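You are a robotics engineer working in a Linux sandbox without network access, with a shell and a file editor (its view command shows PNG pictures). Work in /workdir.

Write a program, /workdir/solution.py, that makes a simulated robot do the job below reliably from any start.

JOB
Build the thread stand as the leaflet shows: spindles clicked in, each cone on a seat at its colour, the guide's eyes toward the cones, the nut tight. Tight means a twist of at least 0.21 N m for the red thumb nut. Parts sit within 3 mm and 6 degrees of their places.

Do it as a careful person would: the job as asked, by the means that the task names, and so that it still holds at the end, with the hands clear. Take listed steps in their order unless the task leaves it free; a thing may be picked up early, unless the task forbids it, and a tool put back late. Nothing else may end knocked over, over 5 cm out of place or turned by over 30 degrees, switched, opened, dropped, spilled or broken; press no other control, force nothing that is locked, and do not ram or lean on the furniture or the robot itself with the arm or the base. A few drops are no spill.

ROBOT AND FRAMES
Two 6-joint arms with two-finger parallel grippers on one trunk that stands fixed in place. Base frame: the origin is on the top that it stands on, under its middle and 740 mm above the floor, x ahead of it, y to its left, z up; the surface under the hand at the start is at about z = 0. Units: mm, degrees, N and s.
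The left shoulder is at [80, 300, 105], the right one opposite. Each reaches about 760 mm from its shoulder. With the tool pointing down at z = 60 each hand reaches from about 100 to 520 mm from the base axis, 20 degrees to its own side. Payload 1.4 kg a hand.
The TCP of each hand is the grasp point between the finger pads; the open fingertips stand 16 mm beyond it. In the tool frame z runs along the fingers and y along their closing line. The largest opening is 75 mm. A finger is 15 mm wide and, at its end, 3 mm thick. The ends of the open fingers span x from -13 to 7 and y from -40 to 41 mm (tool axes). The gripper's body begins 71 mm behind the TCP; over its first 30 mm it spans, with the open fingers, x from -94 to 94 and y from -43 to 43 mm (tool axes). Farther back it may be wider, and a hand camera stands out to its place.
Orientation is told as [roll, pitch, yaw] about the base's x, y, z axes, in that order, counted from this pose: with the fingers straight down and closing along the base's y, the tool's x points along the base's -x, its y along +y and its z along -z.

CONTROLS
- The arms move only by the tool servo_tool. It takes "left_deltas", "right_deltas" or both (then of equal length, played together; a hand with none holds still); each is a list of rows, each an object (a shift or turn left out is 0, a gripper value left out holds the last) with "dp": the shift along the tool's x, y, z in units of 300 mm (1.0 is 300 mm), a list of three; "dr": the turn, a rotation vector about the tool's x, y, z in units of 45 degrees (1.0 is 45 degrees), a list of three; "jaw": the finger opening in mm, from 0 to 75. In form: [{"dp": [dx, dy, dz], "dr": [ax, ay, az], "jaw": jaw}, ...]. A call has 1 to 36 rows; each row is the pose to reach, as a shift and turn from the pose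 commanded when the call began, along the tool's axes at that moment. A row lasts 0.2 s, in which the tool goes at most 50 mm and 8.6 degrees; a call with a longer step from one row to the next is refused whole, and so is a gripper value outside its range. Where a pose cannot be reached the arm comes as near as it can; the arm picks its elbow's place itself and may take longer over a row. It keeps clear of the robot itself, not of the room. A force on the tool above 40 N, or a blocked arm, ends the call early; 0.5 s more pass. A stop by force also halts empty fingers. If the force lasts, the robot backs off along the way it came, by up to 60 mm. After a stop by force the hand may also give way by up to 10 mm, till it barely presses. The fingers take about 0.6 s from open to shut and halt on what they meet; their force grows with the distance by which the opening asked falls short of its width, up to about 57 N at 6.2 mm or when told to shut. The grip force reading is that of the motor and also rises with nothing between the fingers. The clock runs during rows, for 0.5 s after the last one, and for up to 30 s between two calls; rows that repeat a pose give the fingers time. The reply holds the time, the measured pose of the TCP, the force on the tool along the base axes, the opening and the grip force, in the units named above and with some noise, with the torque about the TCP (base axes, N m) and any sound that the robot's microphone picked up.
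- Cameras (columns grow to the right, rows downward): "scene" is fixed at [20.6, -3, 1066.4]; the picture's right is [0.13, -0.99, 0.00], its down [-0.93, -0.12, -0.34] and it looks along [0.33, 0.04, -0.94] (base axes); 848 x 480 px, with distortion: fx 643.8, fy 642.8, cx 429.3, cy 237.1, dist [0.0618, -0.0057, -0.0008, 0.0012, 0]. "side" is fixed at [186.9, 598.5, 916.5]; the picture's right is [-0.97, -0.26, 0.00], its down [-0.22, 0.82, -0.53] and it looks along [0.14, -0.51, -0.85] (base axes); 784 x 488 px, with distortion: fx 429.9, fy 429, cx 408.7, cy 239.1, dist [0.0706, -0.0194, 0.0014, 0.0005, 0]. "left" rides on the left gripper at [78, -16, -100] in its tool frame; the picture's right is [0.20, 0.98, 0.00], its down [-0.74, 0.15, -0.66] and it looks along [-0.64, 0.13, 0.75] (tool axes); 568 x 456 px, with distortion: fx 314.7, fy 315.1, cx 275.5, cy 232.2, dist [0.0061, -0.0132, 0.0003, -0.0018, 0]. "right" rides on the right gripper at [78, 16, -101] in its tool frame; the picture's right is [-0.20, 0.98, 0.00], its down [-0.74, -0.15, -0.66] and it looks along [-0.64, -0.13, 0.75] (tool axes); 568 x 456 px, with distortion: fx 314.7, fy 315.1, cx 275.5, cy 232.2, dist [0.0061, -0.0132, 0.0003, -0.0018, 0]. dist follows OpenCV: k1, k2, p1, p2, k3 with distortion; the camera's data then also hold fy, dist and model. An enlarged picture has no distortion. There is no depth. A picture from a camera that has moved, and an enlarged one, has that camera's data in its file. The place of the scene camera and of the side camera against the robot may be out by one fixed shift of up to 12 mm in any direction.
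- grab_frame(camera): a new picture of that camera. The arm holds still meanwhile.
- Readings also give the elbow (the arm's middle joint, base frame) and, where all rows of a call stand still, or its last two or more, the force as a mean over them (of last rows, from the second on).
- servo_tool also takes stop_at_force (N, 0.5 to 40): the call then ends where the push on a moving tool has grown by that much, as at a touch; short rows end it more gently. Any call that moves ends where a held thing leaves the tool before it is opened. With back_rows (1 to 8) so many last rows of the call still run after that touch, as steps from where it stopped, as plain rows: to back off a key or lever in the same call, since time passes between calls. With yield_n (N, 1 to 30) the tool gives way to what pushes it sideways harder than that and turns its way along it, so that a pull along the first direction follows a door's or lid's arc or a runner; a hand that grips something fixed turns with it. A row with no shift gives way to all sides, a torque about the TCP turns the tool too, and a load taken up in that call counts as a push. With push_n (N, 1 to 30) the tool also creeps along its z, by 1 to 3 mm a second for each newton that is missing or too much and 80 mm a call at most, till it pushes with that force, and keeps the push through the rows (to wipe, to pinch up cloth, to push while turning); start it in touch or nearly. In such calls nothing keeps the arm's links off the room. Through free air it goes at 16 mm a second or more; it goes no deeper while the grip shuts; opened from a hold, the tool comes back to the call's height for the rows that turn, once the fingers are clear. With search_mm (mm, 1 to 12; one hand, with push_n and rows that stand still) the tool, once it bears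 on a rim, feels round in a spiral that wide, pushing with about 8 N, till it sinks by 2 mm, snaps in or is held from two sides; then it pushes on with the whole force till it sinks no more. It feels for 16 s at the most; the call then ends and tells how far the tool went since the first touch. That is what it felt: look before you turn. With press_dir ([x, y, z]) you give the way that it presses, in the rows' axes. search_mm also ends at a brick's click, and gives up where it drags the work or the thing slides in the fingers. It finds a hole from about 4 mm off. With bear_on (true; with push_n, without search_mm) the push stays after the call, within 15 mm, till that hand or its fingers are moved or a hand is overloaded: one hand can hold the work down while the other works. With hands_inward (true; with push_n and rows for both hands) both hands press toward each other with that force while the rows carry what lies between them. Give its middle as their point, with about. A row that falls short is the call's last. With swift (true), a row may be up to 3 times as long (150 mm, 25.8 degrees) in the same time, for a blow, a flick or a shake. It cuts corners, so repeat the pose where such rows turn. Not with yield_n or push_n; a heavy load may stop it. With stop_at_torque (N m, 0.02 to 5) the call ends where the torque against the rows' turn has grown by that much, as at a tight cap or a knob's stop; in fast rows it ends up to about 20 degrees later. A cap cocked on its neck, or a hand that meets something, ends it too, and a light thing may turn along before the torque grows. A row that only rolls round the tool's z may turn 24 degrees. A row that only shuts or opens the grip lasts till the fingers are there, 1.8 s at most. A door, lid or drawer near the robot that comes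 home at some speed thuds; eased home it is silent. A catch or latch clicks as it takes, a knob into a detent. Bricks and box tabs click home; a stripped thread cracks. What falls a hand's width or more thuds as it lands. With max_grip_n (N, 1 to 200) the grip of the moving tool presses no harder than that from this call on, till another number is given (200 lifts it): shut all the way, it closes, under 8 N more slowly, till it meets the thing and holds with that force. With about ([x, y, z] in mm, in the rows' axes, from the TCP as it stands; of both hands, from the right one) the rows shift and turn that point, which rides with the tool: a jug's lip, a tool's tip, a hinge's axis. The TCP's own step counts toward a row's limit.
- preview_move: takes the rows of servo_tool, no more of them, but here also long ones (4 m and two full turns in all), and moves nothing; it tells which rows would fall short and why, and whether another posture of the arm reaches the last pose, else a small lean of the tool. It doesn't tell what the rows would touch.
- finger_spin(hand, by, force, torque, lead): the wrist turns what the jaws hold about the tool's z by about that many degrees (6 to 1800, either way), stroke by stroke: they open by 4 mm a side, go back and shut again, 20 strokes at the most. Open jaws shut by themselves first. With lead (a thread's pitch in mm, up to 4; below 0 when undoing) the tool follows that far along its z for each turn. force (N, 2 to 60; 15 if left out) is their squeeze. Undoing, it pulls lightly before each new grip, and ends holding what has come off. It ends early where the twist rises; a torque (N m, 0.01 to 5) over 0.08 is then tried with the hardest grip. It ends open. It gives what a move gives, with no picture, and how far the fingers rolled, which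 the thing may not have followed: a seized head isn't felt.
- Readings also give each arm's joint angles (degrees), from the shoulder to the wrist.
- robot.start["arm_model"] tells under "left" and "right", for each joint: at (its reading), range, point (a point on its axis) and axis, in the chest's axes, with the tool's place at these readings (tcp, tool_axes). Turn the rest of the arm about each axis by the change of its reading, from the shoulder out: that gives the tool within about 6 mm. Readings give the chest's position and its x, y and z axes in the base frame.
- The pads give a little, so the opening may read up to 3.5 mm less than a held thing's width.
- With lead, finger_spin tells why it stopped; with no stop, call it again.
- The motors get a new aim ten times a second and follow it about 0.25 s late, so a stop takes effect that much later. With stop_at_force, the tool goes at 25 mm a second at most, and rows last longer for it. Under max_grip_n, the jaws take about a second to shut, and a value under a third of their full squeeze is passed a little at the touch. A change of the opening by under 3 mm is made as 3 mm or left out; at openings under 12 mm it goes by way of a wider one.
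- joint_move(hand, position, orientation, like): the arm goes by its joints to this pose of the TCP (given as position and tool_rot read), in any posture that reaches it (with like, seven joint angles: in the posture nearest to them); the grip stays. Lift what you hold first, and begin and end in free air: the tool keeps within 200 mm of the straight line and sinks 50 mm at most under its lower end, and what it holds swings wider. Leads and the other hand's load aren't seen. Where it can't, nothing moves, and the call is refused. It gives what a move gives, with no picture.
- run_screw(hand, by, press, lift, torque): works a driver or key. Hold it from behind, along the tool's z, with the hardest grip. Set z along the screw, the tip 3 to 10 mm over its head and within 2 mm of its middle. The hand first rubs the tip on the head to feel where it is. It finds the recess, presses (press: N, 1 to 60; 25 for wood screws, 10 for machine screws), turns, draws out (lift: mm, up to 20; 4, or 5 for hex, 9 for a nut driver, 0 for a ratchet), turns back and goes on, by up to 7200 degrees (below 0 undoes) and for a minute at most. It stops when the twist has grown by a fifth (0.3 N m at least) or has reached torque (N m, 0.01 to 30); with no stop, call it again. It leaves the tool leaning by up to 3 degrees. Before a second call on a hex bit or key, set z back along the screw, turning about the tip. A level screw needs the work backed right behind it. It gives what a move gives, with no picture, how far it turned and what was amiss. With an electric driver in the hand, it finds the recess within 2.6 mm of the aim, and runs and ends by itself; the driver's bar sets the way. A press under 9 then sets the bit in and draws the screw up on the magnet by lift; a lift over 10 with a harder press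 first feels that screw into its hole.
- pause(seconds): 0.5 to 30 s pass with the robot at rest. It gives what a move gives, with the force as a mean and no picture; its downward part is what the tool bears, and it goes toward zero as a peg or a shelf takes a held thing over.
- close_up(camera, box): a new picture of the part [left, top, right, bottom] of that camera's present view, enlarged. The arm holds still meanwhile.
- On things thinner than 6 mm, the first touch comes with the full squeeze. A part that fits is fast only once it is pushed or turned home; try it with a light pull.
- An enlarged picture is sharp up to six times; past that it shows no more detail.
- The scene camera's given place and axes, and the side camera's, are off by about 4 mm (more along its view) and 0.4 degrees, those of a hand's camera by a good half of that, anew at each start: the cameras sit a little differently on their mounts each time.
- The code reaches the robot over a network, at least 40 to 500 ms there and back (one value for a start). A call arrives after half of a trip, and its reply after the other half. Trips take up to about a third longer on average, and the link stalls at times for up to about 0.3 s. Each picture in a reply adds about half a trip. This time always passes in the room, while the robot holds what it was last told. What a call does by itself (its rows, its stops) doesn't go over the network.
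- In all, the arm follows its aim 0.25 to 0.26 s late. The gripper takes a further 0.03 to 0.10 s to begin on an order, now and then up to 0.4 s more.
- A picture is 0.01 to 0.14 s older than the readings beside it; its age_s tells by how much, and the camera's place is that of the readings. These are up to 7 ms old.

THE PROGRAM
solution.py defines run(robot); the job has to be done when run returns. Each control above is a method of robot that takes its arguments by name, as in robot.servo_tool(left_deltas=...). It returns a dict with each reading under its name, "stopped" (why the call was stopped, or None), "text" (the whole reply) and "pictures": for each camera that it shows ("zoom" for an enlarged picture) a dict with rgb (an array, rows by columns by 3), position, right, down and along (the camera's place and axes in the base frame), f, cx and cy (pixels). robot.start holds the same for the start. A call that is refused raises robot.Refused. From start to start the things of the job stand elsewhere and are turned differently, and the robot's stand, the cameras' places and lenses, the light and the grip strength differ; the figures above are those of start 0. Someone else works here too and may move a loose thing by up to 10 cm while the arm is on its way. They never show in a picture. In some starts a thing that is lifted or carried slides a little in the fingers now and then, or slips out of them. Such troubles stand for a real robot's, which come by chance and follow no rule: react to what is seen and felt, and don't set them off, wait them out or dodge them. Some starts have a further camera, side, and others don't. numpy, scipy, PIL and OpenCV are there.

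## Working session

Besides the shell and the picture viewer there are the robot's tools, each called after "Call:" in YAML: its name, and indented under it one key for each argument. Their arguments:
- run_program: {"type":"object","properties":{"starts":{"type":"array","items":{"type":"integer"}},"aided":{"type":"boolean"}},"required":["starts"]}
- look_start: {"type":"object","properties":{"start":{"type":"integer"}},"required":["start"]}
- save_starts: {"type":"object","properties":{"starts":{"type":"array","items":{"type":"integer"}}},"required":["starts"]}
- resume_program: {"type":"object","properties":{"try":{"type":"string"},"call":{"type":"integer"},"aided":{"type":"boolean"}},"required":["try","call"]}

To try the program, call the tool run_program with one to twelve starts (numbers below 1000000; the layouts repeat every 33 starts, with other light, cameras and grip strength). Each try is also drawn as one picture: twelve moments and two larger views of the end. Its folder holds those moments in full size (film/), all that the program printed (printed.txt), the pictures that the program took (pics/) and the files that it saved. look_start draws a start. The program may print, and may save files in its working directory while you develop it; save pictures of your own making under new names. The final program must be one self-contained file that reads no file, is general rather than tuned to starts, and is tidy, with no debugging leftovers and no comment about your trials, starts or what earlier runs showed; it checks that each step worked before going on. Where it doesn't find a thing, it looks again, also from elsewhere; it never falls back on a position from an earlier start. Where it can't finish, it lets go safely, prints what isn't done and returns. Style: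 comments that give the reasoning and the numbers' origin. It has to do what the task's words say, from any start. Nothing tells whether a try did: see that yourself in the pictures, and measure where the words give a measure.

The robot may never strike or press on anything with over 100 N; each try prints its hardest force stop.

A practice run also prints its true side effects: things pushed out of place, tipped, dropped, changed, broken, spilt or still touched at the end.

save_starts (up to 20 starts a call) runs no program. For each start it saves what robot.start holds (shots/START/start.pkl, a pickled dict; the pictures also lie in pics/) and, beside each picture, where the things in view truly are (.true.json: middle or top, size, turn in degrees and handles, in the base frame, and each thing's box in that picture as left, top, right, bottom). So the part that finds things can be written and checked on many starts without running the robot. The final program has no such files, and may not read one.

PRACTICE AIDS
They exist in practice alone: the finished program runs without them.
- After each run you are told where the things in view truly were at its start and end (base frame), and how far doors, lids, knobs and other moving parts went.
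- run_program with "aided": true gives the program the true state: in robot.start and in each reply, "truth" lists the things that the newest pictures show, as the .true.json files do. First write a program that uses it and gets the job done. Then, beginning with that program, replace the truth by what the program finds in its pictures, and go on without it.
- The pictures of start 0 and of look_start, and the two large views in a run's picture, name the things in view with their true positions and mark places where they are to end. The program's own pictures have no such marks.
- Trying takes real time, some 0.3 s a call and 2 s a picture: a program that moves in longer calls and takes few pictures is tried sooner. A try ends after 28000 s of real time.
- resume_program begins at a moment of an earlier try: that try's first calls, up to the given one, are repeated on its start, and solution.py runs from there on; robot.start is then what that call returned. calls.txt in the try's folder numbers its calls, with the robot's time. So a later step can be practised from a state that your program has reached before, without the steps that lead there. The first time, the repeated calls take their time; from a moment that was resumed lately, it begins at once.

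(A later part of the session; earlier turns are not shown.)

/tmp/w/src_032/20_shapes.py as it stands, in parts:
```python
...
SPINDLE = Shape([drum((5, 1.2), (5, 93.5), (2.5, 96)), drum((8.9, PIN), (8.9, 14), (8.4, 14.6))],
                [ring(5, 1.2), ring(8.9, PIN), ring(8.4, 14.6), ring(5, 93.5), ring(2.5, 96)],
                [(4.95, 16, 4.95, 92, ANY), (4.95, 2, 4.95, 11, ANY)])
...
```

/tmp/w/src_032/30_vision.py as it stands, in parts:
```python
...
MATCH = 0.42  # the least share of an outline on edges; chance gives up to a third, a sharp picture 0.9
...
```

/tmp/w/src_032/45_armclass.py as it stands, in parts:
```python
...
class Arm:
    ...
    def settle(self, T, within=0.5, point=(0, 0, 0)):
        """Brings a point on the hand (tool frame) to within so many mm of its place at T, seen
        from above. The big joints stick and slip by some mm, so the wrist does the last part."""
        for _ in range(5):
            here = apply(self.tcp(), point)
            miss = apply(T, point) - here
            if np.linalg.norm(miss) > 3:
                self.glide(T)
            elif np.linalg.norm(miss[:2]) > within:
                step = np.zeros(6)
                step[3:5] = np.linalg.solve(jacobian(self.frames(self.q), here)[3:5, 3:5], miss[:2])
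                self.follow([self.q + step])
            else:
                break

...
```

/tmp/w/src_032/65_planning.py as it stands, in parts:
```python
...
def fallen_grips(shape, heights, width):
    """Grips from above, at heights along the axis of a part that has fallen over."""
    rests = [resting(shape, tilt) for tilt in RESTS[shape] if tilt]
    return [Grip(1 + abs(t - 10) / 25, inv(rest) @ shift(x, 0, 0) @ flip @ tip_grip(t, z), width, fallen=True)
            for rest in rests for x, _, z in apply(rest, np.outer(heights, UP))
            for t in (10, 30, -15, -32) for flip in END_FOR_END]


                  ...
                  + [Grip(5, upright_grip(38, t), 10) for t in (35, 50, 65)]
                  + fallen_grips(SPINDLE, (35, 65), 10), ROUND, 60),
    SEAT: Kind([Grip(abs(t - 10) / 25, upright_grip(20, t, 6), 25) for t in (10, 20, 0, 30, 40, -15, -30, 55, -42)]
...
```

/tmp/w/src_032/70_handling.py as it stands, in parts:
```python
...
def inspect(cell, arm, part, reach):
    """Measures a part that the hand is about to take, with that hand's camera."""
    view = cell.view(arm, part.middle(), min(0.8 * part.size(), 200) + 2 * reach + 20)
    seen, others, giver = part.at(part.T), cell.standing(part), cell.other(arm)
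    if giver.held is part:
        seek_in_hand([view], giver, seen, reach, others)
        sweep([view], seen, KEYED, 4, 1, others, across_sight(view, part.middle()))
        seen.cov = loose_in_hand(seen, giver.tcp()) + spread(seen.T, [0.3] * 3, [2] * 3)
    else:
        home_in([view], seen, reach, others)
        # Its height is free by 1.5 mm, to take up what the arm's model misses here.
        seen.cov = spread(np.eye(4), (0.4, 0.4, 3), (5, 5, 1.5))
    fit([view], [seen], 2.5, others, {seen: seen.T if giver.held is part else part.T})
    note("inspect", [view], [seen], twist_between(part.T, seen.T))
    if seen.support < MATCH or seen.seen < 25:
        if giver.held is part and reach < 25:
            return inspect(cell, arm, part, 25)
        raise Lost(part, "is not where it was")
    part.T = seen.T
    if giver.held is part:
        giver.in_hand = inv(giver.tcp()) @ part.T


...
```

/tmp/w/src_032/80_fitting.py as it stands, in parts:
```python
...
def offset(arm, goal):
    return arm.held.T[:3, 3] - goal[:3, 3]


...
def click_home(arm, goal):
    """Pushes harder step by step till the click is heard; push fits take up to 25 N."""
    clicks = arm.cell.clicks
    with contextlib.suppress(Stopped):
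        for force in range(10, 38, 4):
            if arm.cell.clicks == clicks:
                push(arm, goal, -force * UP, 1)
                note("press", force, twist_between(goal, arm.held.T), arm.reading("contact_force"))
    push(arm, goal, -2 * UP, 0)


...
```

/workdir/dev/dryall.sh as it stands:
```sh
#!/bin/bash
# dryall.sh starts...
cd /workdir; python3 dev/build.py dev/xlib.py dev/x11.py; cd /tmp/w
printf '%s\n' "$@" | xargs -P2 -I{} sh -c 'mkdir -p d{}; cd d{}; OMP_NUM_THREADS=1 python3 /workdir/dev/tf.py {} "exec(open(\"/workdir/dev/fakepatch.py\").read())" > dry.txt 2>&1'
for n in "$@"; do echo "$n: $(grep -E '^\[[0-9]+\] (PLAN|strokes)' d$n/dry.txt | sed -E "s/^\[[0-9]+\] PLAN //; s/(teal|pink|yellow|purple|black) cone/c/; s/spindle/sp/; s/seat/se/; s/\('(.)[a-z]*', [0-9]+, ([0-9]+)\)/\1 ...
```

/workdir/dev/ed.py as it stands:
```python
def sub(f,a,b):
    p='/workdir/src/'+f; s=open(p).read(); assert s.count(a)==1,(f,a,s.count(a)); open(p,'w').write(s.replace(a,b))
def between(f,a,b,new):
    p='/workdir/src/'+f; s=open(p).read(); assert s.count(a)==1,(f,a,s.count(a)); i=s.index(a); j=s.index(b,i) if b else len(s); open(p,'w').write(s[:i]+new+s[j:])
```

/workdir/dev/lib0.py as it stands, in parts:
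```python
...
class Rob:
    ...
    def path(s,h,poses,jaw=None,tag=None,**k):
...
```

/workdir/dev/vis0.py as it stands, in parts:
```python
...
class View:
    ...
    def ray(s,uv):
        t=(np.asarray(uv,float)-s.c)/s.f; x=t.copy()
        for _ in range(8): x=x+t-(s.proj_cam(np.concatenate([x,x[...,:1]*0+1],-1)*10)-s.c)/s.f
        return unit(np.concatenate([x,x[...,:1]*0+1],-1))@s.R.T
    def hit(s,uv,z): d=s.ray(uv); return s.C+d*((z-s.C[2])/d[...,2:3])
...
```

```bash
cd /workdir; python3 - <<'E'
import sys; sys.path.insert(0,'dev')
from ed import *
sub('70_handling.py','''    if seen.support < MATCH or seen.seen < 25:
''','''    # Where little of it shows, that little has to match well.
    if seen.support < (MATCH if seen.seen > 25 else 0.8) or seen.seen < 10:
''')
sub('65_planning.py','fallen_grips(SPINDLE, (35, 65), 10)','fallen_grips(SPINDLE, (35, 65, 85), 10)')
sub('45_armclass.py','for _ in range(5):\n            here','for _ in range(8):\n            here')
E
grep -h -A1 "^\[[0-9]*\] press" runs/029*/notes.txt runs/02[5-8]*/notes.txt 2>/dev/null | cut -c1-130 | head -120
```

```text
[111] press 10 rot[-0.06  0.45 -0.06] mm[-1.44 -0.12 -0.13] [-0.9 -0.2  9. ]
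[112] press 14 rot[-0.07  0.41 -0.12] mm[-1.69 -0.29 -0.52] [ 0.6  0.4 12.5]
[113] press 18 rot[-0.06  0.47 -0.14] mm[-1.92 -0.32 -0.95] [-0.6  0.1 14.5]
[114]    | heard: snap
[114] press 22 rot[-0.03  0.67 -0.13] mm[-2.09 -0.22 -2.36] [-0.8  0.3 18.9]
[119] measure <spindle [ 338.7 -299.8    6.7] lean 0.5 yaw -90.5 sup 0.93/121> <base [ 362.  -156.1   -0.1] lean 0.3 yaw -90.5 sup
--
[141] press 10 rot[-0.14  0.4   0.21] mm[-1.71 -0.47 -0.08] [ 0.5  0.2 10.6]
[142] press 14 rot[-0.1   0.28  0.23] mm[-2.12 -0.67 -0.78] [ 1.9  1.  14.3]
[143]    | heard: snap
[143] press 18 rot[-0.1   0.15  0.18] mm[-1.34 -0.62 -2.08] [ 0.9  0.4 16.8]
[148] measure <spindle [ 339.3 -226.8    6.3] lean 0.5 yaw -90.3 sup 0.93/122> <base [ 361.8 -155.1    0.1] lean 0.2 yaw -90.3 sup
--
[182] press 10 rot[0.04 0.6  0.11] mm[-1.54 -0.68 -1.37] [-1.1 -0.1 12.3]
[183]    | heard: snap
[183] press 14 rot[0.04 0.52 0.28] mm[-2.46 -1.59 -3.44] [-2.8 -1.9 14.8]
[188] measure <spindle [341.3 -11.7   6.2] lean 0.1 yaw -90.4 sup 0.82/99> <base [ 362.4 -155.8   -0.3] lean 0.0 yaw -90.4 sup 1.0
--
[218] press 10 rot[-0.19  0.58 -0.02] mm[-1.75 -0.85  0.39] [3.6 2.  9. ]
[219]    | heard: snap
[219] press 14 rot[-0.11  0.39  0.04] mm[-1.58 -0.82 -1.43] [ 2.9  1.3 13.3]
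[224] measure <spindle [ 340.  -155.     6.5] lean 0.6 yaw -90.4 sup 0.91/118> <base [ 362.1 -155.     0.4] lean 0.2 yaw -90.4 sup
--
[269] press 10 rot[-0.32  0.4  -0.05] mm[-1.53 -0.99 -0.21] [ 0.   0.2 10.5]
[270] press 14 rot[-0.32  0.43  0.02] mm[-1.67 -0.98 -0.79] [ 0.5  0.8 12.8]
[271] press 18 rot[-0.33  0.5   0.09] mm[-2.   -1.1  -1.39] [ 0.   0.  16.5]
[272]    | heard: snap
[272] press 22 rot[-0.33  0.58  0.04] mm[-2.2  -1.01 -2.76] [ 0.4  0.9 21.5]
[277] measure <spindle [341.2 -82.7   6. ] lean 0.5 yaw -90.4 sup 0.94/122> <base [ 362.7 -154.7   -0. ] lean 0.2 yaw -90.4 sup 0.
--
[120] press 10 rot[ 0.04  0.26 -0.02] mm[-1.1   0.06 -0.05] [ 3.4  0.1 11.3]
[121] press 14 rot[ 0.01  0.26 -0.03] mm[-0.74 -0.01 -0.94] [ 1.2  0.2 13.5]
[122]    | heard: snap
[122] press 18 rot[-0.07  0.45 -0.01] mm[-1.4  -0.28 -2.44] [-2.2  0.9 17.4]
[127] measure <spindle [ 452.1 -207.4    5.5] lean 0.7 yaw 177.9 sup 0.89/115> <base [ 307.5 -224.2   -0.7] lean 0.0 yaw 177.9 sup
--
[151] press 10 rot[-0.18  0.75  0.12] mm[-0.77  0.02 -0.09] [ 3.3  0.3 10.3]
[152]    | heard: snap
[152] press 14 rot[-0.21  0.69  0.06] mm[-1.68 -0.35 -1.6 ] [-0.2  0.6 14.8]
[157] measure <spindle [ 380.6 -204.8    7.5] lean 0.2 yaw 177.9 sup 0.88/113> <base [ 307.7 -224.2    0.4] lean 0.1 yaw 177.9 sup
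--
[188] press 10 rot[-0.48  0.25 -0.35] mm[-0.16 -1.85 -0.24] [ 0.1 -0.7  8.7]
[189]    | heard: snap
[189] press 14 rot[-0.51  0.94 -0.59] mm[-1.69 -2.13 -3.66] [-3.2 -1.8 14.9]
[194] measure <spindle [ 309.  -202.7    7.5] lean 0.3 yaw 178.0 sup 0.93/114> <base [ 308.4 -224.4    0.6] lean 0.3 yaw 178.0 sup
--
[214] press 10 rot[-0.03  0.39 -0.04] mm[-0.72 -0.36  0.59] [ 0.8 -0.2  9. ]
[215] press 14 rot[0.11 0.28 0.01] mm[-0.9 -0.2 -0.3] [-0.6  0.  13.1]
[216] press 18 rot[-0.03  0.58  0.05] mm[-1.43 -0.32 -1.82] [ 1.1 -0.1 17. ]
[217]    | heard: snap
[217] press 22 rot[-0.09  0.69  0.1 ] mm[-1.83 -0.49 -3.05] [ 0.2  0.5 20.9]
[222] measure <spindle [ 236.8 -199.6    7.4] lean 0.3 yaw 177.9 sup 0.88/113> <base [ 308.  -224.2    1.1] lean 0.0 yaw 177.9 sup
--
[242] press 10 rot[-0.06  0.2   0.04] mm[-0.71 -0.73  0.05] [ 0.3  1.5 10.2]
[243] press 14 rot[-0.25  0.39  0.05] mm[-1.16 -1.12 -0.74] [ 1.  2. 12.]
[244] press 18 rot[-0.27  0.37  0.03] mm[-1.1  -1.25 -1.16] [-0.1 -0.1 15.7]
[245]    | heard: snap
[245] press 22 rot[-0.25  0.51  0.07] mm[-1.67 -1.13 -2.33] [-0.2  0.9 18.9]
[250] measure <spindle [ 164.8 -197.4    7.4] lean 0.4 yaw 177.9 sup 0.87/112> <base [ 307.9 -224.7    1. ] lean 0.1 yaw 177.9 sup
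--
[121] press 10 rot[-0.34  0.25 -0.08] mm[-0.44 -1.43 -1.23] [ 3.4  4.3 12.4]
[122] press 14 rot[-0.3   0.22 -0.07] mm[-0.33 -1.34 -2.29] [-3.3 -5.4 11.9]
[123]    | heard: snap
[123] press 18 rot[-0.35  0.32 -0.11] mm[-1.08 -1.54 -3.96] [ 1.4  1.1 17.6]
[128] measure <spindle [384.8  90.5   6.6] lean 0.3 yaw 4.1 sup 0.92/116> <base [239.7 102.    0. ] lean 0.1 yaw 4.1 sup 1.00/57> 
--
[160] press 10 rot[-0.27  0.21  0.11] mm[-0.74 -0.99 -1.03] [ 2.9  2.6 11.6]
[161] press 14 rot[-0.27  0.17  0.15] mm[-0.66 -1.1  -1.77] [ 1.1  2.6 15. ]
[162]    | heard: snap
[162] press 18 rot[-0.37  0.27  0.15] mm[-1.01 -1.5  -3.6 ] [ 0.9  0.1 18.3]
[167] measure <spindle [312.9  85.1   6.8] lean 0.3 yaw 4.2 sup 0.90/114> <base [239.6 101.9   0.1] lean 0.1 yaw 4.2 sup 0.98/187>
--
[195] press 10 rot[-0.31  0.09 -0.01] mm[-0.59 -1.09 -0.26] [ 3.1  4.2 11.5]
[196] press 14 rot[-0.37  0.14  0.04] mm[-0.75 -1.3  -1.04] [ 1.7  2.5 15.1]
[197]    | heard: snap
[197] press 18 rot[-0.34  0.19  0.04] mm[-0.94 -1.18 -2.35] [-0.7 -0.1 15.8]
[202] measure <spindle [241.   79.6   6.2] lean 0.5 yaw 4.2 sup 0.91/118> <base [239.4 101.5   0. ] lean 0.2 yaw 4.2 sup 0.95/402>
--
[220] press 10 rot[-0.58  0.02  0.03] mm[-0.09 -1.69 -0.13] [ 0.8  3.1 11.2]
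[221] press 14 rot[-0.52 -0.02  0.08] mm[-0.24 -1.75 -0.68] [ 2.1  4.4 15. ]
[222] press 18 rot[-0.63  0.02  0.08] mm[-0.36 -2.07 -1.34] [-0.6 -2.2 15.8]
[223]    | heard: snap
[223] press 22 rot[-0.62  0.01  0.08] mm[-0.34 -2.09 -2.56] [ 0.   1.7 21.6]
[228] measure <spindle [168.   75.    6.8] lean 0.4 yaw 4.2 sup 0.98/128> <base [238.2 102.3   0.5] lean 0.1 yaw 4.2 sup 0.96/533>
--
[253] press 10 rot[-0.04  0.07 -0.25] mm[ 0.16 -1.05 -1.25] [ 0.3 -2.9 12.4]
[254] press 14 rot[ 0.56  0.06 -0.25] mm[ 0.04  0.52 -2.38] [-0.5 -4.5 14.5]
[255] press 18 rot[ 0.28  0.15 -0.2 ] mm[-0.26 -0.25 -6.39] [-0.6 -4.4 16. ]
[256]    | heard: snap
[256] press 22 rot[ 0.11  0.18 -0.2 ] mm[-0.89 -3.6  -8.98] [ -2.9 -10.2  20. ]
[261] measure <spindle [97.2 69.3  7.4] lean 0.9 yaw 4.1 sup 0.97/113> <base [239.  101.8   0.5] lean 0.1 yaw 4.1 sup 0.97/305> ro
--
[111] press 10 rot[-0.07  0.45  0.57] mm[-1.36 -0.44  0.37] [ 2.5  0.6 11.1]
[112]    | heard: snap
[112] press 14 rot[0.   0.48 0.56] mm[-1.35 -0.19 -0.86] [ 1.1  0.9 14.8]
[117] measure <spindle [ 405.6 -242.5    6.5] lean 0.4 yaw 99.8 sup 0.90/115> <base [ 359.4 -104.4   -0.3] lean 0.1 yaw 99.8 sup 1
--
[147] press 10 rot[-0.26  0.56 -0.1 ] mm[-0.99 -1.11 -0.09] [ 2.2  0.5 13. ]
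[148]    | heard: snap
[148] press 14 rot[-0.22  0.36 -0.03] mm[-0.88 -0.62 -1.38] [ 2.7  0.8 15.5]
[153] measure <spindle [ 393.4 -170.9    6.7] lean 0.1 yaw 99.9 sup 0.93/119> <base [ 359.3 -103.8   -0.2] lean 0.2 yaw 99.9 sup 0
--
[183] press 10 rot[-0.36  0.26 -0.04] mm[-0.19 -0.86 -0.46] [-1.3  0.3 10.1]
[184]    | heard: snap
[184] press 14 rot[-0.19  0.03 -0.08] mm[-0.45 -1.13 -2.03] [-2.9 -2.5 13.9]
[189] measure <spindle [369.5 -28.1   7.2] lean 0.7 yaw 99.8 sup 0.89/109> <base [ 360.3 -102.6    0.4] lean 0.0 yaw 99.8 sup 0.99
--
[214] press 10 rot[-0.29  0.26 -0.01] mm[-0.15 -1.    0.08] [ 1.9  0.5 10.7]
[215]    | heard: snap
[215] press 14 rot[-0.32  0.14 -0.05] mm[ 0.02 -1.36 -1.07] [ 1.1  1.7 13.9]
[220] measure <spindle [380.6 -99.7   6.4] lean 0.5 yaw 99.7 sup 0.90/114> <base [ 358.9 -103.4    0.3] lean 0.2 yaw 99.7 sup 0.90
--
[246] press 10 rot[-0.21 -0.06 -0.13] mm[-0.28 -0.9  -0.17] [-0.8 -1.7  9.1]
[247] press 14 rot[-0.21  0.01 -0.08] mm[-0.35 -0.79 -0.63] [ 0.  -0.2 12.7]
[248] press 18 rot[-0.28 -0.02 -0.09] mm[-0.19 -0.88 -0.95] [-0.6 -0.3 16.8]
[249]    | heard: snap
[249] press 22 rot[-0.46  0.05 -0.09] mm[-0.28 -1.49 -2.37] [-2.2 -2.7 20.4]
[254] measure <spindle [356.5  42.5   6.7] lean 0.3 yaw 99.8 sup 0.89/113> <base [ 359.4 -103.1   -0.2] lean 0.2 yaw 99.8 sup 0.91
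--
[147] press 10 rot[-0.34  0.21 -0.06] mm[-0.97 -0.82  0.26] [0.1 0.7 9. ]
```

```bash
cd /workdir; python3 - <<'E'
import sys; sys.path.insert(0,'dev')
from ed import *
sub('80_fitting.py','''    """Pushes harder step by step till the click is heard; push fits take up to 25 N."""''','''    """Pushes harder step by step till the click is heard; push fits take up to 25 N. A hand that
    has sunk 9 mm too deep is sliding down the spindle."""''')
sub('80_fitting.py','if arm.cell.clicks == clicks:\n                push','if arm.cell.clicks == clicks and offset(arm, goal)[2] > -9:\n                push')
E
time dev/dryall.sh 6 14; cat dev/x11.py
```

```text
6: sp 0.5 r10|sp 0.5 r10|sp 5.2 r50|sp 0.7 r10|sp 0.6 r10|se 1.9 r10|se 1.7 r10|se 2.2 r20|se 1.8 r10|se 2.0 r10|c 0.0 r25|c 0.5 l35|c 0.6 r45|c 0.0 l25|c 0.0 l25|mast 1.1 r30|bar 7.1 r41|nut 3.1 r26|strokes r 82.5 172.5|turn bar 6 np.float64(2.1), np.float64(2.3), np.float64(2.3)| fitted 18 calls 660 clock 1056 real 61 cpu 57 
14: sp 0.8 r10|sp 0.8 r20|sp 4.8 r50|sp 0.8 r20|sp 0.7 r20|se 1.8 r10|se 1.7 r10|se 1.7 r10|se 1.7 r10|se 2.9 l40|c 0.0 r25|c 0.8 r45|c 0.2 r25|c 0.1 r25|c 0.0 l25|mast 1.6 r40|relay bar 9.8 inf  None|bar 9.8 l10, r90|nut 6.3 r32|strokes r 62.5 152.5|turn bar 6 np.float64(3.9), np.float64(3.9), np.float64(4.5)| fitted 18 calls 696 clock 1150 real 68 cpu 64 
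_run, _Cell, _ready = run, Cell, get_ready
def get_ready(cell):
    CELL[0] = cell; DRAW[0] = False
    cell.colours = ready(cell); DRAW[0] = type(cell.robot.r).__name__ != "Fake"; save_state(cell, 'ready'); return cell.colours
ready = _ready
def body(robot):
    try: _run(robot)
    finally: print('fitted', sum(bool(t.site) for t in CELL[0].things))
def run(robot): dev_run(robot, body)
real	1m9.100s
user	2m1.114s
sys	0m0.882s
```

Call:
run_program:
  starts: [39,80,42,90]

```text
start 39: the program ran to its end; ended at 1495 s after 745 calls; force stops 0; side effects: none; picture: runs/033_start39/film.png
truly, at the start (base frame, mm): thread stand base middle [348.0, -80.0, 20.0], turned -95.0 degrees; grey cone seat middle [189.0, -339.0, 17.0], turned 7.0 degrees; teal thread cone middle [184.0, 319.0, 50.0], turned -77.0 degrees; grey cone seat middle [281.0, -384.0, 17.0], turned 144.0 degrees; pink thread cone middle [329.0, 172.0, 50.0], turned -156.0 degrees; grey cone seat middle [150.0, -502.0, 17.0], turned -20.0 degrees; yellow thread cone middle [183.0, 82.0, 50.0], turned -25.0 degrees; grey cone seat middle [397.0, -331.0, 17.0], turned 62.0 degrees; purple thread cone middle [307.0, 320.0, 50.0], turned -37.0 degrees; grey cone seat middle [281.0, -492.0, 17.0], turned -118.0 degrees; black thread cone middle [236.0, 206.0, 50.0], turned -134.0 degrees; square mast middle [485.0, -515.0, 104.0], turned -90.0 degrees; thread guide bar middle [487.0, 150.0, 20.0], turned -90.0 degrees; steel spindle middle [485.0, -305.0, 57.0], turned 90.0 degrees; steel spindle middle [485.0, -347.0, 57.0], turned 90.0 degrees; steel spindle middle [485.0, -389.0, 57.0], turned 90.0 degrees
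truly, at the end (base frame, mm): thread stand base middle [348.0, -80.0, 20.0], turned -95.0 degrees; grey cone seat middle [325.0, -77.0, 38.0], turned 78.0 degrees; teal thread cone middle [336.0, 66.0, 75.0], turned -97.0 degrees; grey cone seat middle [320.0, -149.0, 38.0], turned -175.0 degrees; pink thread cone middle [331.0, -5.0, 75.0], turned 162.0 degrees; grey cone seat middle [332.0, -6.0, 38.0], turned 110.0 degrees; yellow thread cone middle [326.0, -77.0, 75.0], turned -29.0 degrees; grey cone seat middle [313.0, -221.0, 38.0], turned 69.0 degrees; purple thread cone middle [320.0, -149.0, 75.0], turned -123.0 degrees; grey cone seat middle [338.0, 66.0, 38.0], turned -30.0 degrees; black thread cone middle [312.0, -222.0, 75.0], turned 176.0 degrees; square mast middle [388.0, -83.0, 103.0], turned -93.0 degrees; thread guide bar middle [375.0, -81.0, 177.0], turned -98.0 degrees; steel spindle middle [314.0, -221.0, 55.0], turned 130.0 degrees; steel spindle middle [320.0, -150.0, 55.0], turned 130.0 degrees; steel spindle middle [326.0, -78.0, 55.0], turned 145.0 degrees
Trouble: the nut is not where it was.
Trouble: no grip takes the nut to its place.
The thread stand is built.
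fitted 18
calls 745 clock 1495 real 2389 cpu 164

start 80: the program ran to its end; ended at 889 s after 419 calls; force stops 0; side effects: none; picture: runs/033_start80/film.png
truly, at the start (base frame, mm): thread stand base middle [365.0, -210.0, 20.0], turned -91.0 degrees; grey cone seat middle [161.0, -293.0, 17.0], turned -169.0 degrees; teal thread cone middle [375.0, 312.0, 50.0], turned -56.0 degrees; grey cone seat middle [140.0, -459.0, 17.0], turned 118.0 degrees; pink thread cone middle [399.0, 99.0, 50.0], turned -62.0 degrees; grey cone seat middle [230.0, -663.0, 17.0], turned 97.0 degrees; yellow thread cone middle [203.0, -98.0, 50.0], turned -29.0 degrees; grey cone seat middle [233.0, -450.0, 17.0], turned -12.0 degrees; purple thread cone middle [396.0, 189.0, 50.0], turned 160.0 degrees; grey cone seat middle [311.0, -592.0, 17.0], turned 72.0 degrees; black thread cone middle [246.0, 166.0, 50.0], turned -153.0 degrees; square mast middle [485.0, -615.0, 104.0], turned -90.0 degrees; thread guide bar middle [531.0, 99.0, 6.0], turned -87.0 degrees; steel spindle middle [485.0, -405.0, 57.0], turned 90.0 degrees; steel spindle middle [485.0, -447.0, 57.0], turned 90.0 degrees; steel spindle middle [485.0, -489.0, 57.0], turned 90.0 degrees
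truly, at the end (base frame, mm): thread stand base middle [365.0, -210.0, 20.0], turned -91.0 degrees; grey cone seat middle [161.0, -293.0, 17.0], turned -169.0 degrees; teal thread cone middle [375.0, 312.0, 50.0], turned -56.0 degrees; grey cone seat middle [343.0, -137.0, 38.0], turned -122.0 degrees; pink thread cone middle [399.0, 99.0, 50.0], turned -62.0 degrees; grey cone seat middle [342.0, -210.0, 38.0], turned 171.0 degrees; yellow thread cone middle [203.0, -98.0, 50.0], turned -29.0 degrees; grey cone seat middle [341.0, -282.0, 38.0], turned 29.0 degrees; purple thread cone middle [396.0, 189.0, 50.0], turned 160.0 degrees; grey cone seat middle [340.0, -354.0, 38.0], turned 101.0 degrees; black thread cone middle [246.0, 166.0, 50.0], turned -153.0 degrees; square mast middle [485.0, -615.0, 104.0], turned -90.0 degrees; thread guide bar middle [531.0, 99.0, 6.0], turned -87.0 degrees; steel spindle middle [341.0, -354.0, 55.0], turned 89.0 degrees; steel spindle middle [342.0, -282.0, 55.0], turned 105.0 degrees; steel spindle middle [343.0, -210.0, 55.0], turned 119.0 degrees
Trouble: the left arm stopped: out of reach.
Trouble: the left arm stopped: out of reach.
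Trouble: the left arm stopped: out of reach.
Trouble: the left arm stopped: out of reach.
Trouble: the left arm stopped: out of reach.
Trouble: the left arm stopped: out of reach.
Trouble: the left arm stopped: out of reach.
Trouble: the left arm stopped: out of reach.
Trouble: the left arm stopped: out of reach.
Giving up, as the left arm stopped: out of reach. Not done: seats, cones, mast, bar, nut.
fitted 9
calls 419 clock 888 real 1042 cpu 117

start 42: the program ran to its end; ended at 1000 s after 522 calls; force stops 0; side effects: thread cone pink is still touched; thread cone pink does not stay where it was left; picture: runs/033_start42/film.png
truly, at the start (base frame, mm): thread stand base middle [356.0, -167.0, 20.0], turned -99.0 degrees; grey cone seat middle [151.0, -408.0, 17.0], turned 18.0 degrees; teal thread cone middle [139.0, 228.0, 50.0], turned 153.0 degrees; grey cone seat middle [212.0, -533.0, 17.0], turned 152.0 degrees; pink thread cone middle [409.0, 87.0, 50.0], turned 120.0 degrees; grey cone seat middle [210.0, -702.0, 17.0], turned -145.0 degrees; yellow thread cone middle [157.0, -56.0, 50.0], turned 85.0 degrees; grey cone seat middle [347.0, -408.0, 17.0], turned -124.0 degrees; purple thread cone middle [262.0, 69.0, 50.0], turned -160.0 degrees; grey cone seat middle [329.0, -540.0, 17.0], turned 76.0 degrees; black thread cone middle [138.0, 55.0, 50.0], turned -20.0 degrees; square mast middle [485.0, -615.0, 104.0], turned -90.0 degrees; thread guide bar middle [562.0, -79.0, 6.0], turned -92.0 degrees; steel spindle middle [485.0, -405.0, 57.0], turned 90.0 degrees; steel spindle middle [485.0, -447.0, 57.0], turned 90.0 degrees; steel spindle middle [485.0, -489.0, 57.0], turned 90.0 degrees
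truly, at the end (base frame, mm): thread stand base middle [356.0, -167.0, 20.0], turned -99.0 degrees; grey cone seat middle [356.0, -22.0, 38.0], turned -168.0 degrees; teal thread cone middle [139.0, 228.0, 50.0], turned 153.0 degrees; grey cone seat middle [334.0, -164.0, 38.0], turned -126.0 degrees; pink thread cone middle [416.0, 95.0, 101.0], turned 120.0 degrees; grey cone seat middle [345.0, -93.0, 38.0], turned -49.0 degrees; yellow thread cone middle [333.0, -164.0, 75.0], turned 71.0 degrees; grey cone seat middle [322.0, -235.0, 38.0], turned -82.0 degrees; purple thread cone middle [321.0, -235.0, 75.0], turned 178.0 degrees; grey cone seat middle [311.0, -306.0, 38.0], turned 116.0 degrees; black thread cone middle [310.0, -306.0, 75.0], turned -97.0 degrees; square mast middle [485.0, -615.0, 104.0], turned -90.0 degrees; thread guide bar middle [562.0, -79.0, 6.0], turned -92.0 degrees; steel spindle middle [312.0, -306.0, 55.0], turned 111.0 degrees; steel spindle middle [323.0, -235.0, 55.0], turned 111.0 degrees; steel spindle middle [334.0, -164.0, 55.0], turned 126.0 degrees
Trouble: the spindle has not clicked in.
  r = _umath_linalg.det(a, signature=signature)
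Trouble: SVD did not converge.
Trouble: SVD did not converge.
Trouble: SVD did not converge.
Trouble: SVD did not converge.
Trouble: SVD did not converge.
Trouble: SVD did not converge.
Trouble: SVD did not converge.
Trouble: SVD did not converge.
Trouble: SVD did not converge.
Giving up, as SVD did not converge. Not done: cones, mast, bar, nut.
fitted 13
 1029, in rows_through
    steps = twist_between(poses[:-1], poses[1:])
  File "solution.py", line 92, in twist_between
    return np.concatenate([Rotation.from_matrix(R).as_rotvec(), B[..., :3, 3] - A[..., :3, 3]], -1)
                           ~~~~~~~~~~~~~~~~~~~~^^^
  File "scipy/spatial/transform/_rotation.pyx", line 1159, in scipy.spatial.transform._rotation.Rotation.from_matrix
    u, s, vh = gufunc(a, signature=signature)
               ~~~~~~^^^^^^^^^^^^^^^^^^^^^^^^
    raise LinAlgError("SVD did not converge")
numpy.linalg.LinAlgError: SVD did not converge

calls 522 clock 1000 real 1283 cpu 116

start 90: the program ran to its end; ended at 1529 s after 706 calls; force stops 0; side effects: none; picture: runs/033_start90/film.png
truly, at the start (base frame, mm): thread stand base middle [283.0, -204.0, 20.0], turned -85.0 degrees; grey cone seat middle [284.0, -453.0, 17.0], turned 86.0 degrees; teal thread cone middle [214.0, 309.0, 50.0], turned -158.0 degrees; grey cone seat middle [141.0, -389.0, 17.0], turned 76.0 degrees; pink thread cone middle [420.0, -15.0, 50.0], turned -168.0 degrees; grey cone seat middle [192.0, -661.0, 17.0], turned 144.0 degrees; yellow thread cone middle [152.0, -16.0, 50.0], turned -127.0 degrees; grey cone seat middle [381.0, -440.0, 17.0], turned -89.0 degrees; purple thread cone middle [312.0, 58.0, 50.0], turned 89.0 degrees; grey cone seat middle [391.0, -558.0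, 17.0], turned -160.0 degrees; black thread cone middle [277.0, 196.0, 50.0], turned -167.0 degrees; square mast middle [485.0, -615.0, 104.0], turned -90.0 degrees; thread guide bar middle [511.0, 60.0, 20.0], turned 94.0 degrees; steel spindle middle [485.0, -405.0, 57.0], turned 90.0 degrees; steel spindle middle [485.0, -447.0, 57.0], turned 90.0 degrees; steel spindle middle [485.0, -489.0, 57.0], turned 90.0 degrees
truly, at the end (base frame, mm): thread stand base middle [283.0, -204.0, 20.0], turned -85.0 degrees; grey cone seat middle [260.0, -207.0, 38.0], turned 135.0 degrees; teal thread cone middle [246.0, -63.0, 75.0], turned 111.0 degrees; grey cone seat middle [248.0, -63.0, 38.0], turned -138.0 degrees; pink thread cone middle [255.0, -134.0, 75.0], turned -152.0 degrees; grey cone seat middle [253.0, -135.0, 38.0], turned -117.0 degrees; yellow thread cone middle [259.0, -207.0, 75.0], turned -132.0 degrees; grey cone seat middle [267.0, -278.0, 38.0], turned -69.0 degrees; purple thread cone middle [266.0, -279.0, 75.0], turned 20.0 degrees; grey cone seat middle [274.0, -349.0, 38.0], turned -156.0 degrees; black thread cone middle [273.0, -349.0, 75.0], turned 129.0 degrees; square mast middle [323.0, -200.0, 103.0], turned -85.0 degrees; thread guide bar middle [310.0, -201.0, 177.0], turned -86.0 degrees; steel spindle middle [275.0, -350.0, 55.0], turned 65.0 degrees; steel spindle middle [268.0, -278.0, 55.0], turned 80.0 degrees; steel spindle middle [261.0, -206.0, 55.0], turned 110.0 degrees
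Trouble: no free way for the left arm.
The thread stand is built.
fitted 18
calls 706 clock 1529 real 2348 cpu 152
```

```bash
cd /workdir; grep -n "PLAN\|TROUBLE" runs/033_start80/notes.txt | cut -c1-160; awk '/TROUBLE/{c++} c==1' runs/033_start80/notes.txt | head -30 | cut -c1-220
```

```text
77:[97] PLAN spindle 0.74 [('right', 10, 10)]
96:[131] PLAN spindle 0.86 [('right', 10, 20)]
113:[162] PLAN spindle 4.80 [('right', 10, 50)]
131:[201] PLAN spindle 0.86 [('right', 10, 20)]
149:[236] PLAN spindle 0.70 [('right', 10, 20)]
165:[262] PLAN seat 1.75 [('right', 25, 10)]
181:[283] PLAN seat 1.74 [('right', 25, 10)]
197:[305] PLAN seat 1.77 [('right', 25, 10)]
213:[325] PLAN seat 1.86 [('right', 25, 10)]
229:[347] PLAN seat 3.01 [('left', 25, 40)]
233:[356] TROUBLE the left arm stopped: out of reach oves[0].arm, part, moves[0].grip)
249:[358] PLAN seat 3.30 [('left', 25, 40)]
253:[364] TROUBLE the left arm stopped: out of reach oves[0].arm, part, moves[0].grip)
269:[366] PLAN seat 3.05 [('left', 25, 40)]
273:[372] TROUBLE the left arm stopped: out of reach oves[0].arm, part, moves[0].grip)
289:[374] PLAN seat 3.52 [('left', 25, 40)]
293:[380] TROUBLE the left arm stopped: out of reach oves[0].arm, part, moves[0].grip)
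309:[382] PLAN seat 4.12 [('left', 25, 40)]
313:[388] TROUBLE the left arm stopped: out of reach oves[0].arm, part, moves[0].grip)
330:[391] TROUBLE the left arm stopped: out of reach tion.py", line 2407, in back_off
344:[393] PLAN seat 4.52 [('left', 25, 40)]
348:[399] TROUBLE the left arm stopped: out of reach oves[0].arm, part, moves[0].grip)
364:[401] PLAN seat 5.58 [('left', 25, 40)]
368:[407] TROUBLE the left arm stopped: out of reach oves[0].arm, part, moves[0].grip)
384:[409] PLAN seat 3.17 [('left', 25, 40)]
388:[415] TROUBLE the left arm stopped: out of reach oves[0].arm, part, moves[0].grip)
[356] TROUBLE the left arm stopped: out of reach oves[0].arm, part, moves[0].grip)
    ~~~~~~~~~^^^^^^^^^^^^^^^^^^^^^^^^^^^^^^^^^^^^^^^^^
  File "solution.py", line 1851, in take_hold
    arm.glide(T, 12)
    ~~~~~~~~~^^^^^^^
  File "solution.py", line 869, in glide
    self.follow(self.line_to(T, pace), jaw)
    ~~~~~~~~~~~^^^^^^^^^^^^^^^^^^^^^^^^^^^^
  File "solution.py", line 852, in follow
    self.send(aims + aims[-1:], jaw, **options)
    ~~~~~~~~~^^^^^^^^^^^^^^^^^^^^^^^^^^^^^^^^^^
  File "solution.py", line 827, in send
    raise Stopped(f"the {self.name} arm stopped: {stopped}")
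<run_path>.Stopped: the left arm stopped: out of reach

[357]    | the right upper arm leant on something, up to 9 N
[358] PLAN seat 3.30 [('left', 25, 40)]
[360] inspect <seat [ 158.6 -297.1   -0.4] lean 0.1 yaw 1.0 sup 0.94/134> rot[-0.02 -0.01  0.  ] mm[-0.61 -0.04  0.28] ov_044.jpg
[362] inspect <seat [ 158.9 -297.    -0.7] lean 0.1 yaw 1.0 sup 0.93/131> rot[ 0.02  0.06 -0.01] mm[ 0.35  0.16 -0.33] ov_045.jpg
[363]    | left hand out of reach, approached as far as the arm can: row 5 (row 5: the arm would meet the other arm; short by 7.0 mm and 0.0 degrees)
```

```bash
cd /workdir; grep -n "PLAN\|TROUBLE" runs/033_start42/notes.txt | cut -c1-160; grep -n -B12 -A14 "TROUBLE SVD" runs/033_start42/notes.txt | head -50 | cut -c1-220
```

```text
77:[94] PLAN spindle 0.87 [('right', 10, 20)]
96:[124] PLAN spindle 0.87 [('right', 10, 20)]
113:[151] PLAN spindle 4.90 [('right', 10, 50)]
130:[194] TROUBLE the spindle has not clicked in Traceback (most recent call last):
140:[194] PLAN spindle 0.28 [('right', 10, 10)]
158:[224] PLAN spindle 0.87 [('right', 10, 20)]
174:[263] PLAN spindle 1.00 [('right', 10, 20)]
199:[322] PLAN seat 1.75 [('right', 25, 10)]
215:[349] PLAN seat 1.77 [('right', 25, 10)]
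231:[372] PLAN seat 1.79 [('right', 25, 10)]
247:[393] PLAN seat 2.07 [('right', 25, 10)]
263:[417] PLAN seat 3.83 [('right', 25, 20)]
279:[446] PLAN black cone 0.02 [('right', 40, 25)]
295:[470] PLAN purple cone 0.16 [('right', 40, 25)]
310:[493] PLAN yellow cone 0.07 [('right', 40, 25)]
325:[515] PLAN pink cone 0.05 [('right', 40, 25)]
331:[522] TROUBLE SVD did not converge rm/_rotation.pyx", line 1159, in scipy.spatial.transform._rotation.Rotation.from_matrix
339:[522] PLAN pink cone 1.09 [('right', 40, 25)]
340:[522] TROUBLE SVD did not converge rm/_rotation.pyx", line 1159, in scipy.spatial.transform._rotation.Rotation.from_matrix
348:[522] PLAN pink cone 2.59 [('right', 40, 25)]
349:[522] TROUBLE SVD did not converge rm/_rotation.pyx", line 1159, in scipy.spatial.transform._rotation.Rotation.from_matrix
357:[522] PLAN pink cone 3.24 [('right', 40, 25)]
358:[522] TROUBLE SVD did not converge rm/_rotation.pyx", line 1159, in scipy.spatial.transform._rotation.Rotation.from_matrix
366:[522] PLAN pink cone 4.39 [('right', 40, 25)]
367:[522] TROUBLE SVD did not converge rm/_rotation.pyx", line 1159, in scipy.spatial.transform._rotation.Rotation.from_matrix
375:[522] PLAN pink cone 5.10 [('right', 40, 25)]
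376:[522] TROUBLE SVD did not converge rm/_rotation.pyx", line 1159, in scipy.spatial.transform._rotation.Rotation.from_matrix
384:[522] PLAN pink cone 5.91 [('right', 40, 25)]
385:[522] TROUBLE SVD did not converge rm/_rotation.pyx", line 1159, in scipy.spatial.transform._rotation.Rotation.from_matrix
393:[522] PLAN pink cone 5.86 [('right', 40, 25)]
394:[522] TROUBLE SVD did not converge rm/_rotation.pyx", line 1159, in scipy.spatial.transform._rotation.Rotation.from_matrix
402:[522] PLAN pink cone 5.89 [('right', 40, 25)]
403:[522] TROUBLE SVD did not converge rm/_rotation.pyx", line 1159, in scipy.spatial.transform._rotation.Rotation.from_matrix
319-[508] lower [-2.54 -0.6  44.44] [2.9 0.1 2.3]
320-[509] lower [-2.38 -0.83 23.25] [2.5 1.1 1.7]
321-[510] lower [-1.26 -0.72  3.03] [0.7 0.4 1. ]
322-[511] down rot[-0.28  0.48 -0.1 ] mm[-1.89 -1.49  0.09] [0.9 0.1 1.3]
323-[515] measure <yellow cone [ 340.3 -159.3   24.8] lean 0.1 yaw -97.8 sup 0.97/230> <base [ 363.3 -162.3    0.4] lean 0.1 yaw -97.8 sup 0.98/165> rot[-0.04 -0.09  0.  ] mm[-1.22 -0.   -0.61] ov_064.jpg
324-[515] STATE yellow cone clock 985
325-[515] PLAN pink cone 0.05 [('right', 40, 25)]
326-[517] inspect <pink cone [415.3  92.1   1.7] lean 0.2 yaw 6.9 sup 0.97/232> rot[ 0.05 -0.18  0.  ] mm[ 1.92 -0.88  1.62] ov_065.jpg
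327-[519] inspect <pink cone [415.1  92.8   1.7] lean 0.3 yaw 6.9 sup 0.96/226> rot[ 0.06 -0.06  0.01] mm[-0.13  0.68 -0.01] ov_066.jpg
328-[520] at grip rot[ 0.38 -0.18 -0.08] mm[-0.13  0.37  2.91]
329-[521] shut 38.80 14.6 rot[ 0.1  -0.08 -0.07] mm[-0.01  0.39  1.03]
330-[522] lifted 38.80 [-0.1 -0.8  1.3]
331:[522] TROUBLE SVD did not converge rm/_rotation.pyx", line 1159, in scipy.spatial.transform._rotation.Rotation.from_matrix
333-    u, s, vh = gufunc(a, signature=signature)
334-               ~~~~~~^^^^^^^^^^^^^^^^^^^^^^^^
336-    raise LinAlgError("SVD did not converge")
337-numpy.linalg.LinAlgError: SVD did not converge
338-
339-[522] PLAN pink cone 1.09 [('right', 40, 25)]
340:[522] TROUBLE SVD did not converge rm/_rotation.pyx", line 1159, in scipy.spatial.transform._rotation.Rotation.from_matrix
342-    u, s, vh = gufunc(a, signature=signature)
343-               ~~~~~~^^^^^^^^^^^^^^^^^^^^^^^^
345-    raise LinAlgError("SVD did not converge")
346-numpy.linalg.LinAlgError: SVD did not converge
347-
348-[522] PLAN pink cone 2.59 [('right', 40, 25)]
349:[522] TROUBLE SVD did not converge rm/_rotation.pyx", line 1159, in scipy.spatial.transform._rotation.Rotation.from_matrix
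351-    u, s, vh = gufunc(a, signature=signature)
352-               ~~~~~~^^^^^^^^^^^^^^^^^^^^^^^^
354-    raise LinAlgError("SVD did not converge")
355-numpy.linalg.LinAlgError: SVD did not converge
356-
357-[522] PLAN pink cone 3.24 [('right', 40, 25)]
358:[522] TROUBLE SVD did not converge rm/_rotation.pyx", line 1159, in scipy.spatial.transform._rotation.Rotation.from_matrix
360-    u, s, vh = gufunc(a, signature=signature)
361-               ~~~~~~^^^^^^^^^^^^^^^^^^^^^^^^
363-    raise LinAlgError("SVD did not converge")
364-numpy.linalg.LinAlgError: SVD did not converge
365-
366-[522] PLAN pink cone 4.39 [('right', 40, 25)]
367:[522] TROUBLE SVD did not converge rm/_rotation.pyx", line 1159, in scipy.spatial.transform._rotation.Rotation.from_matrix
```

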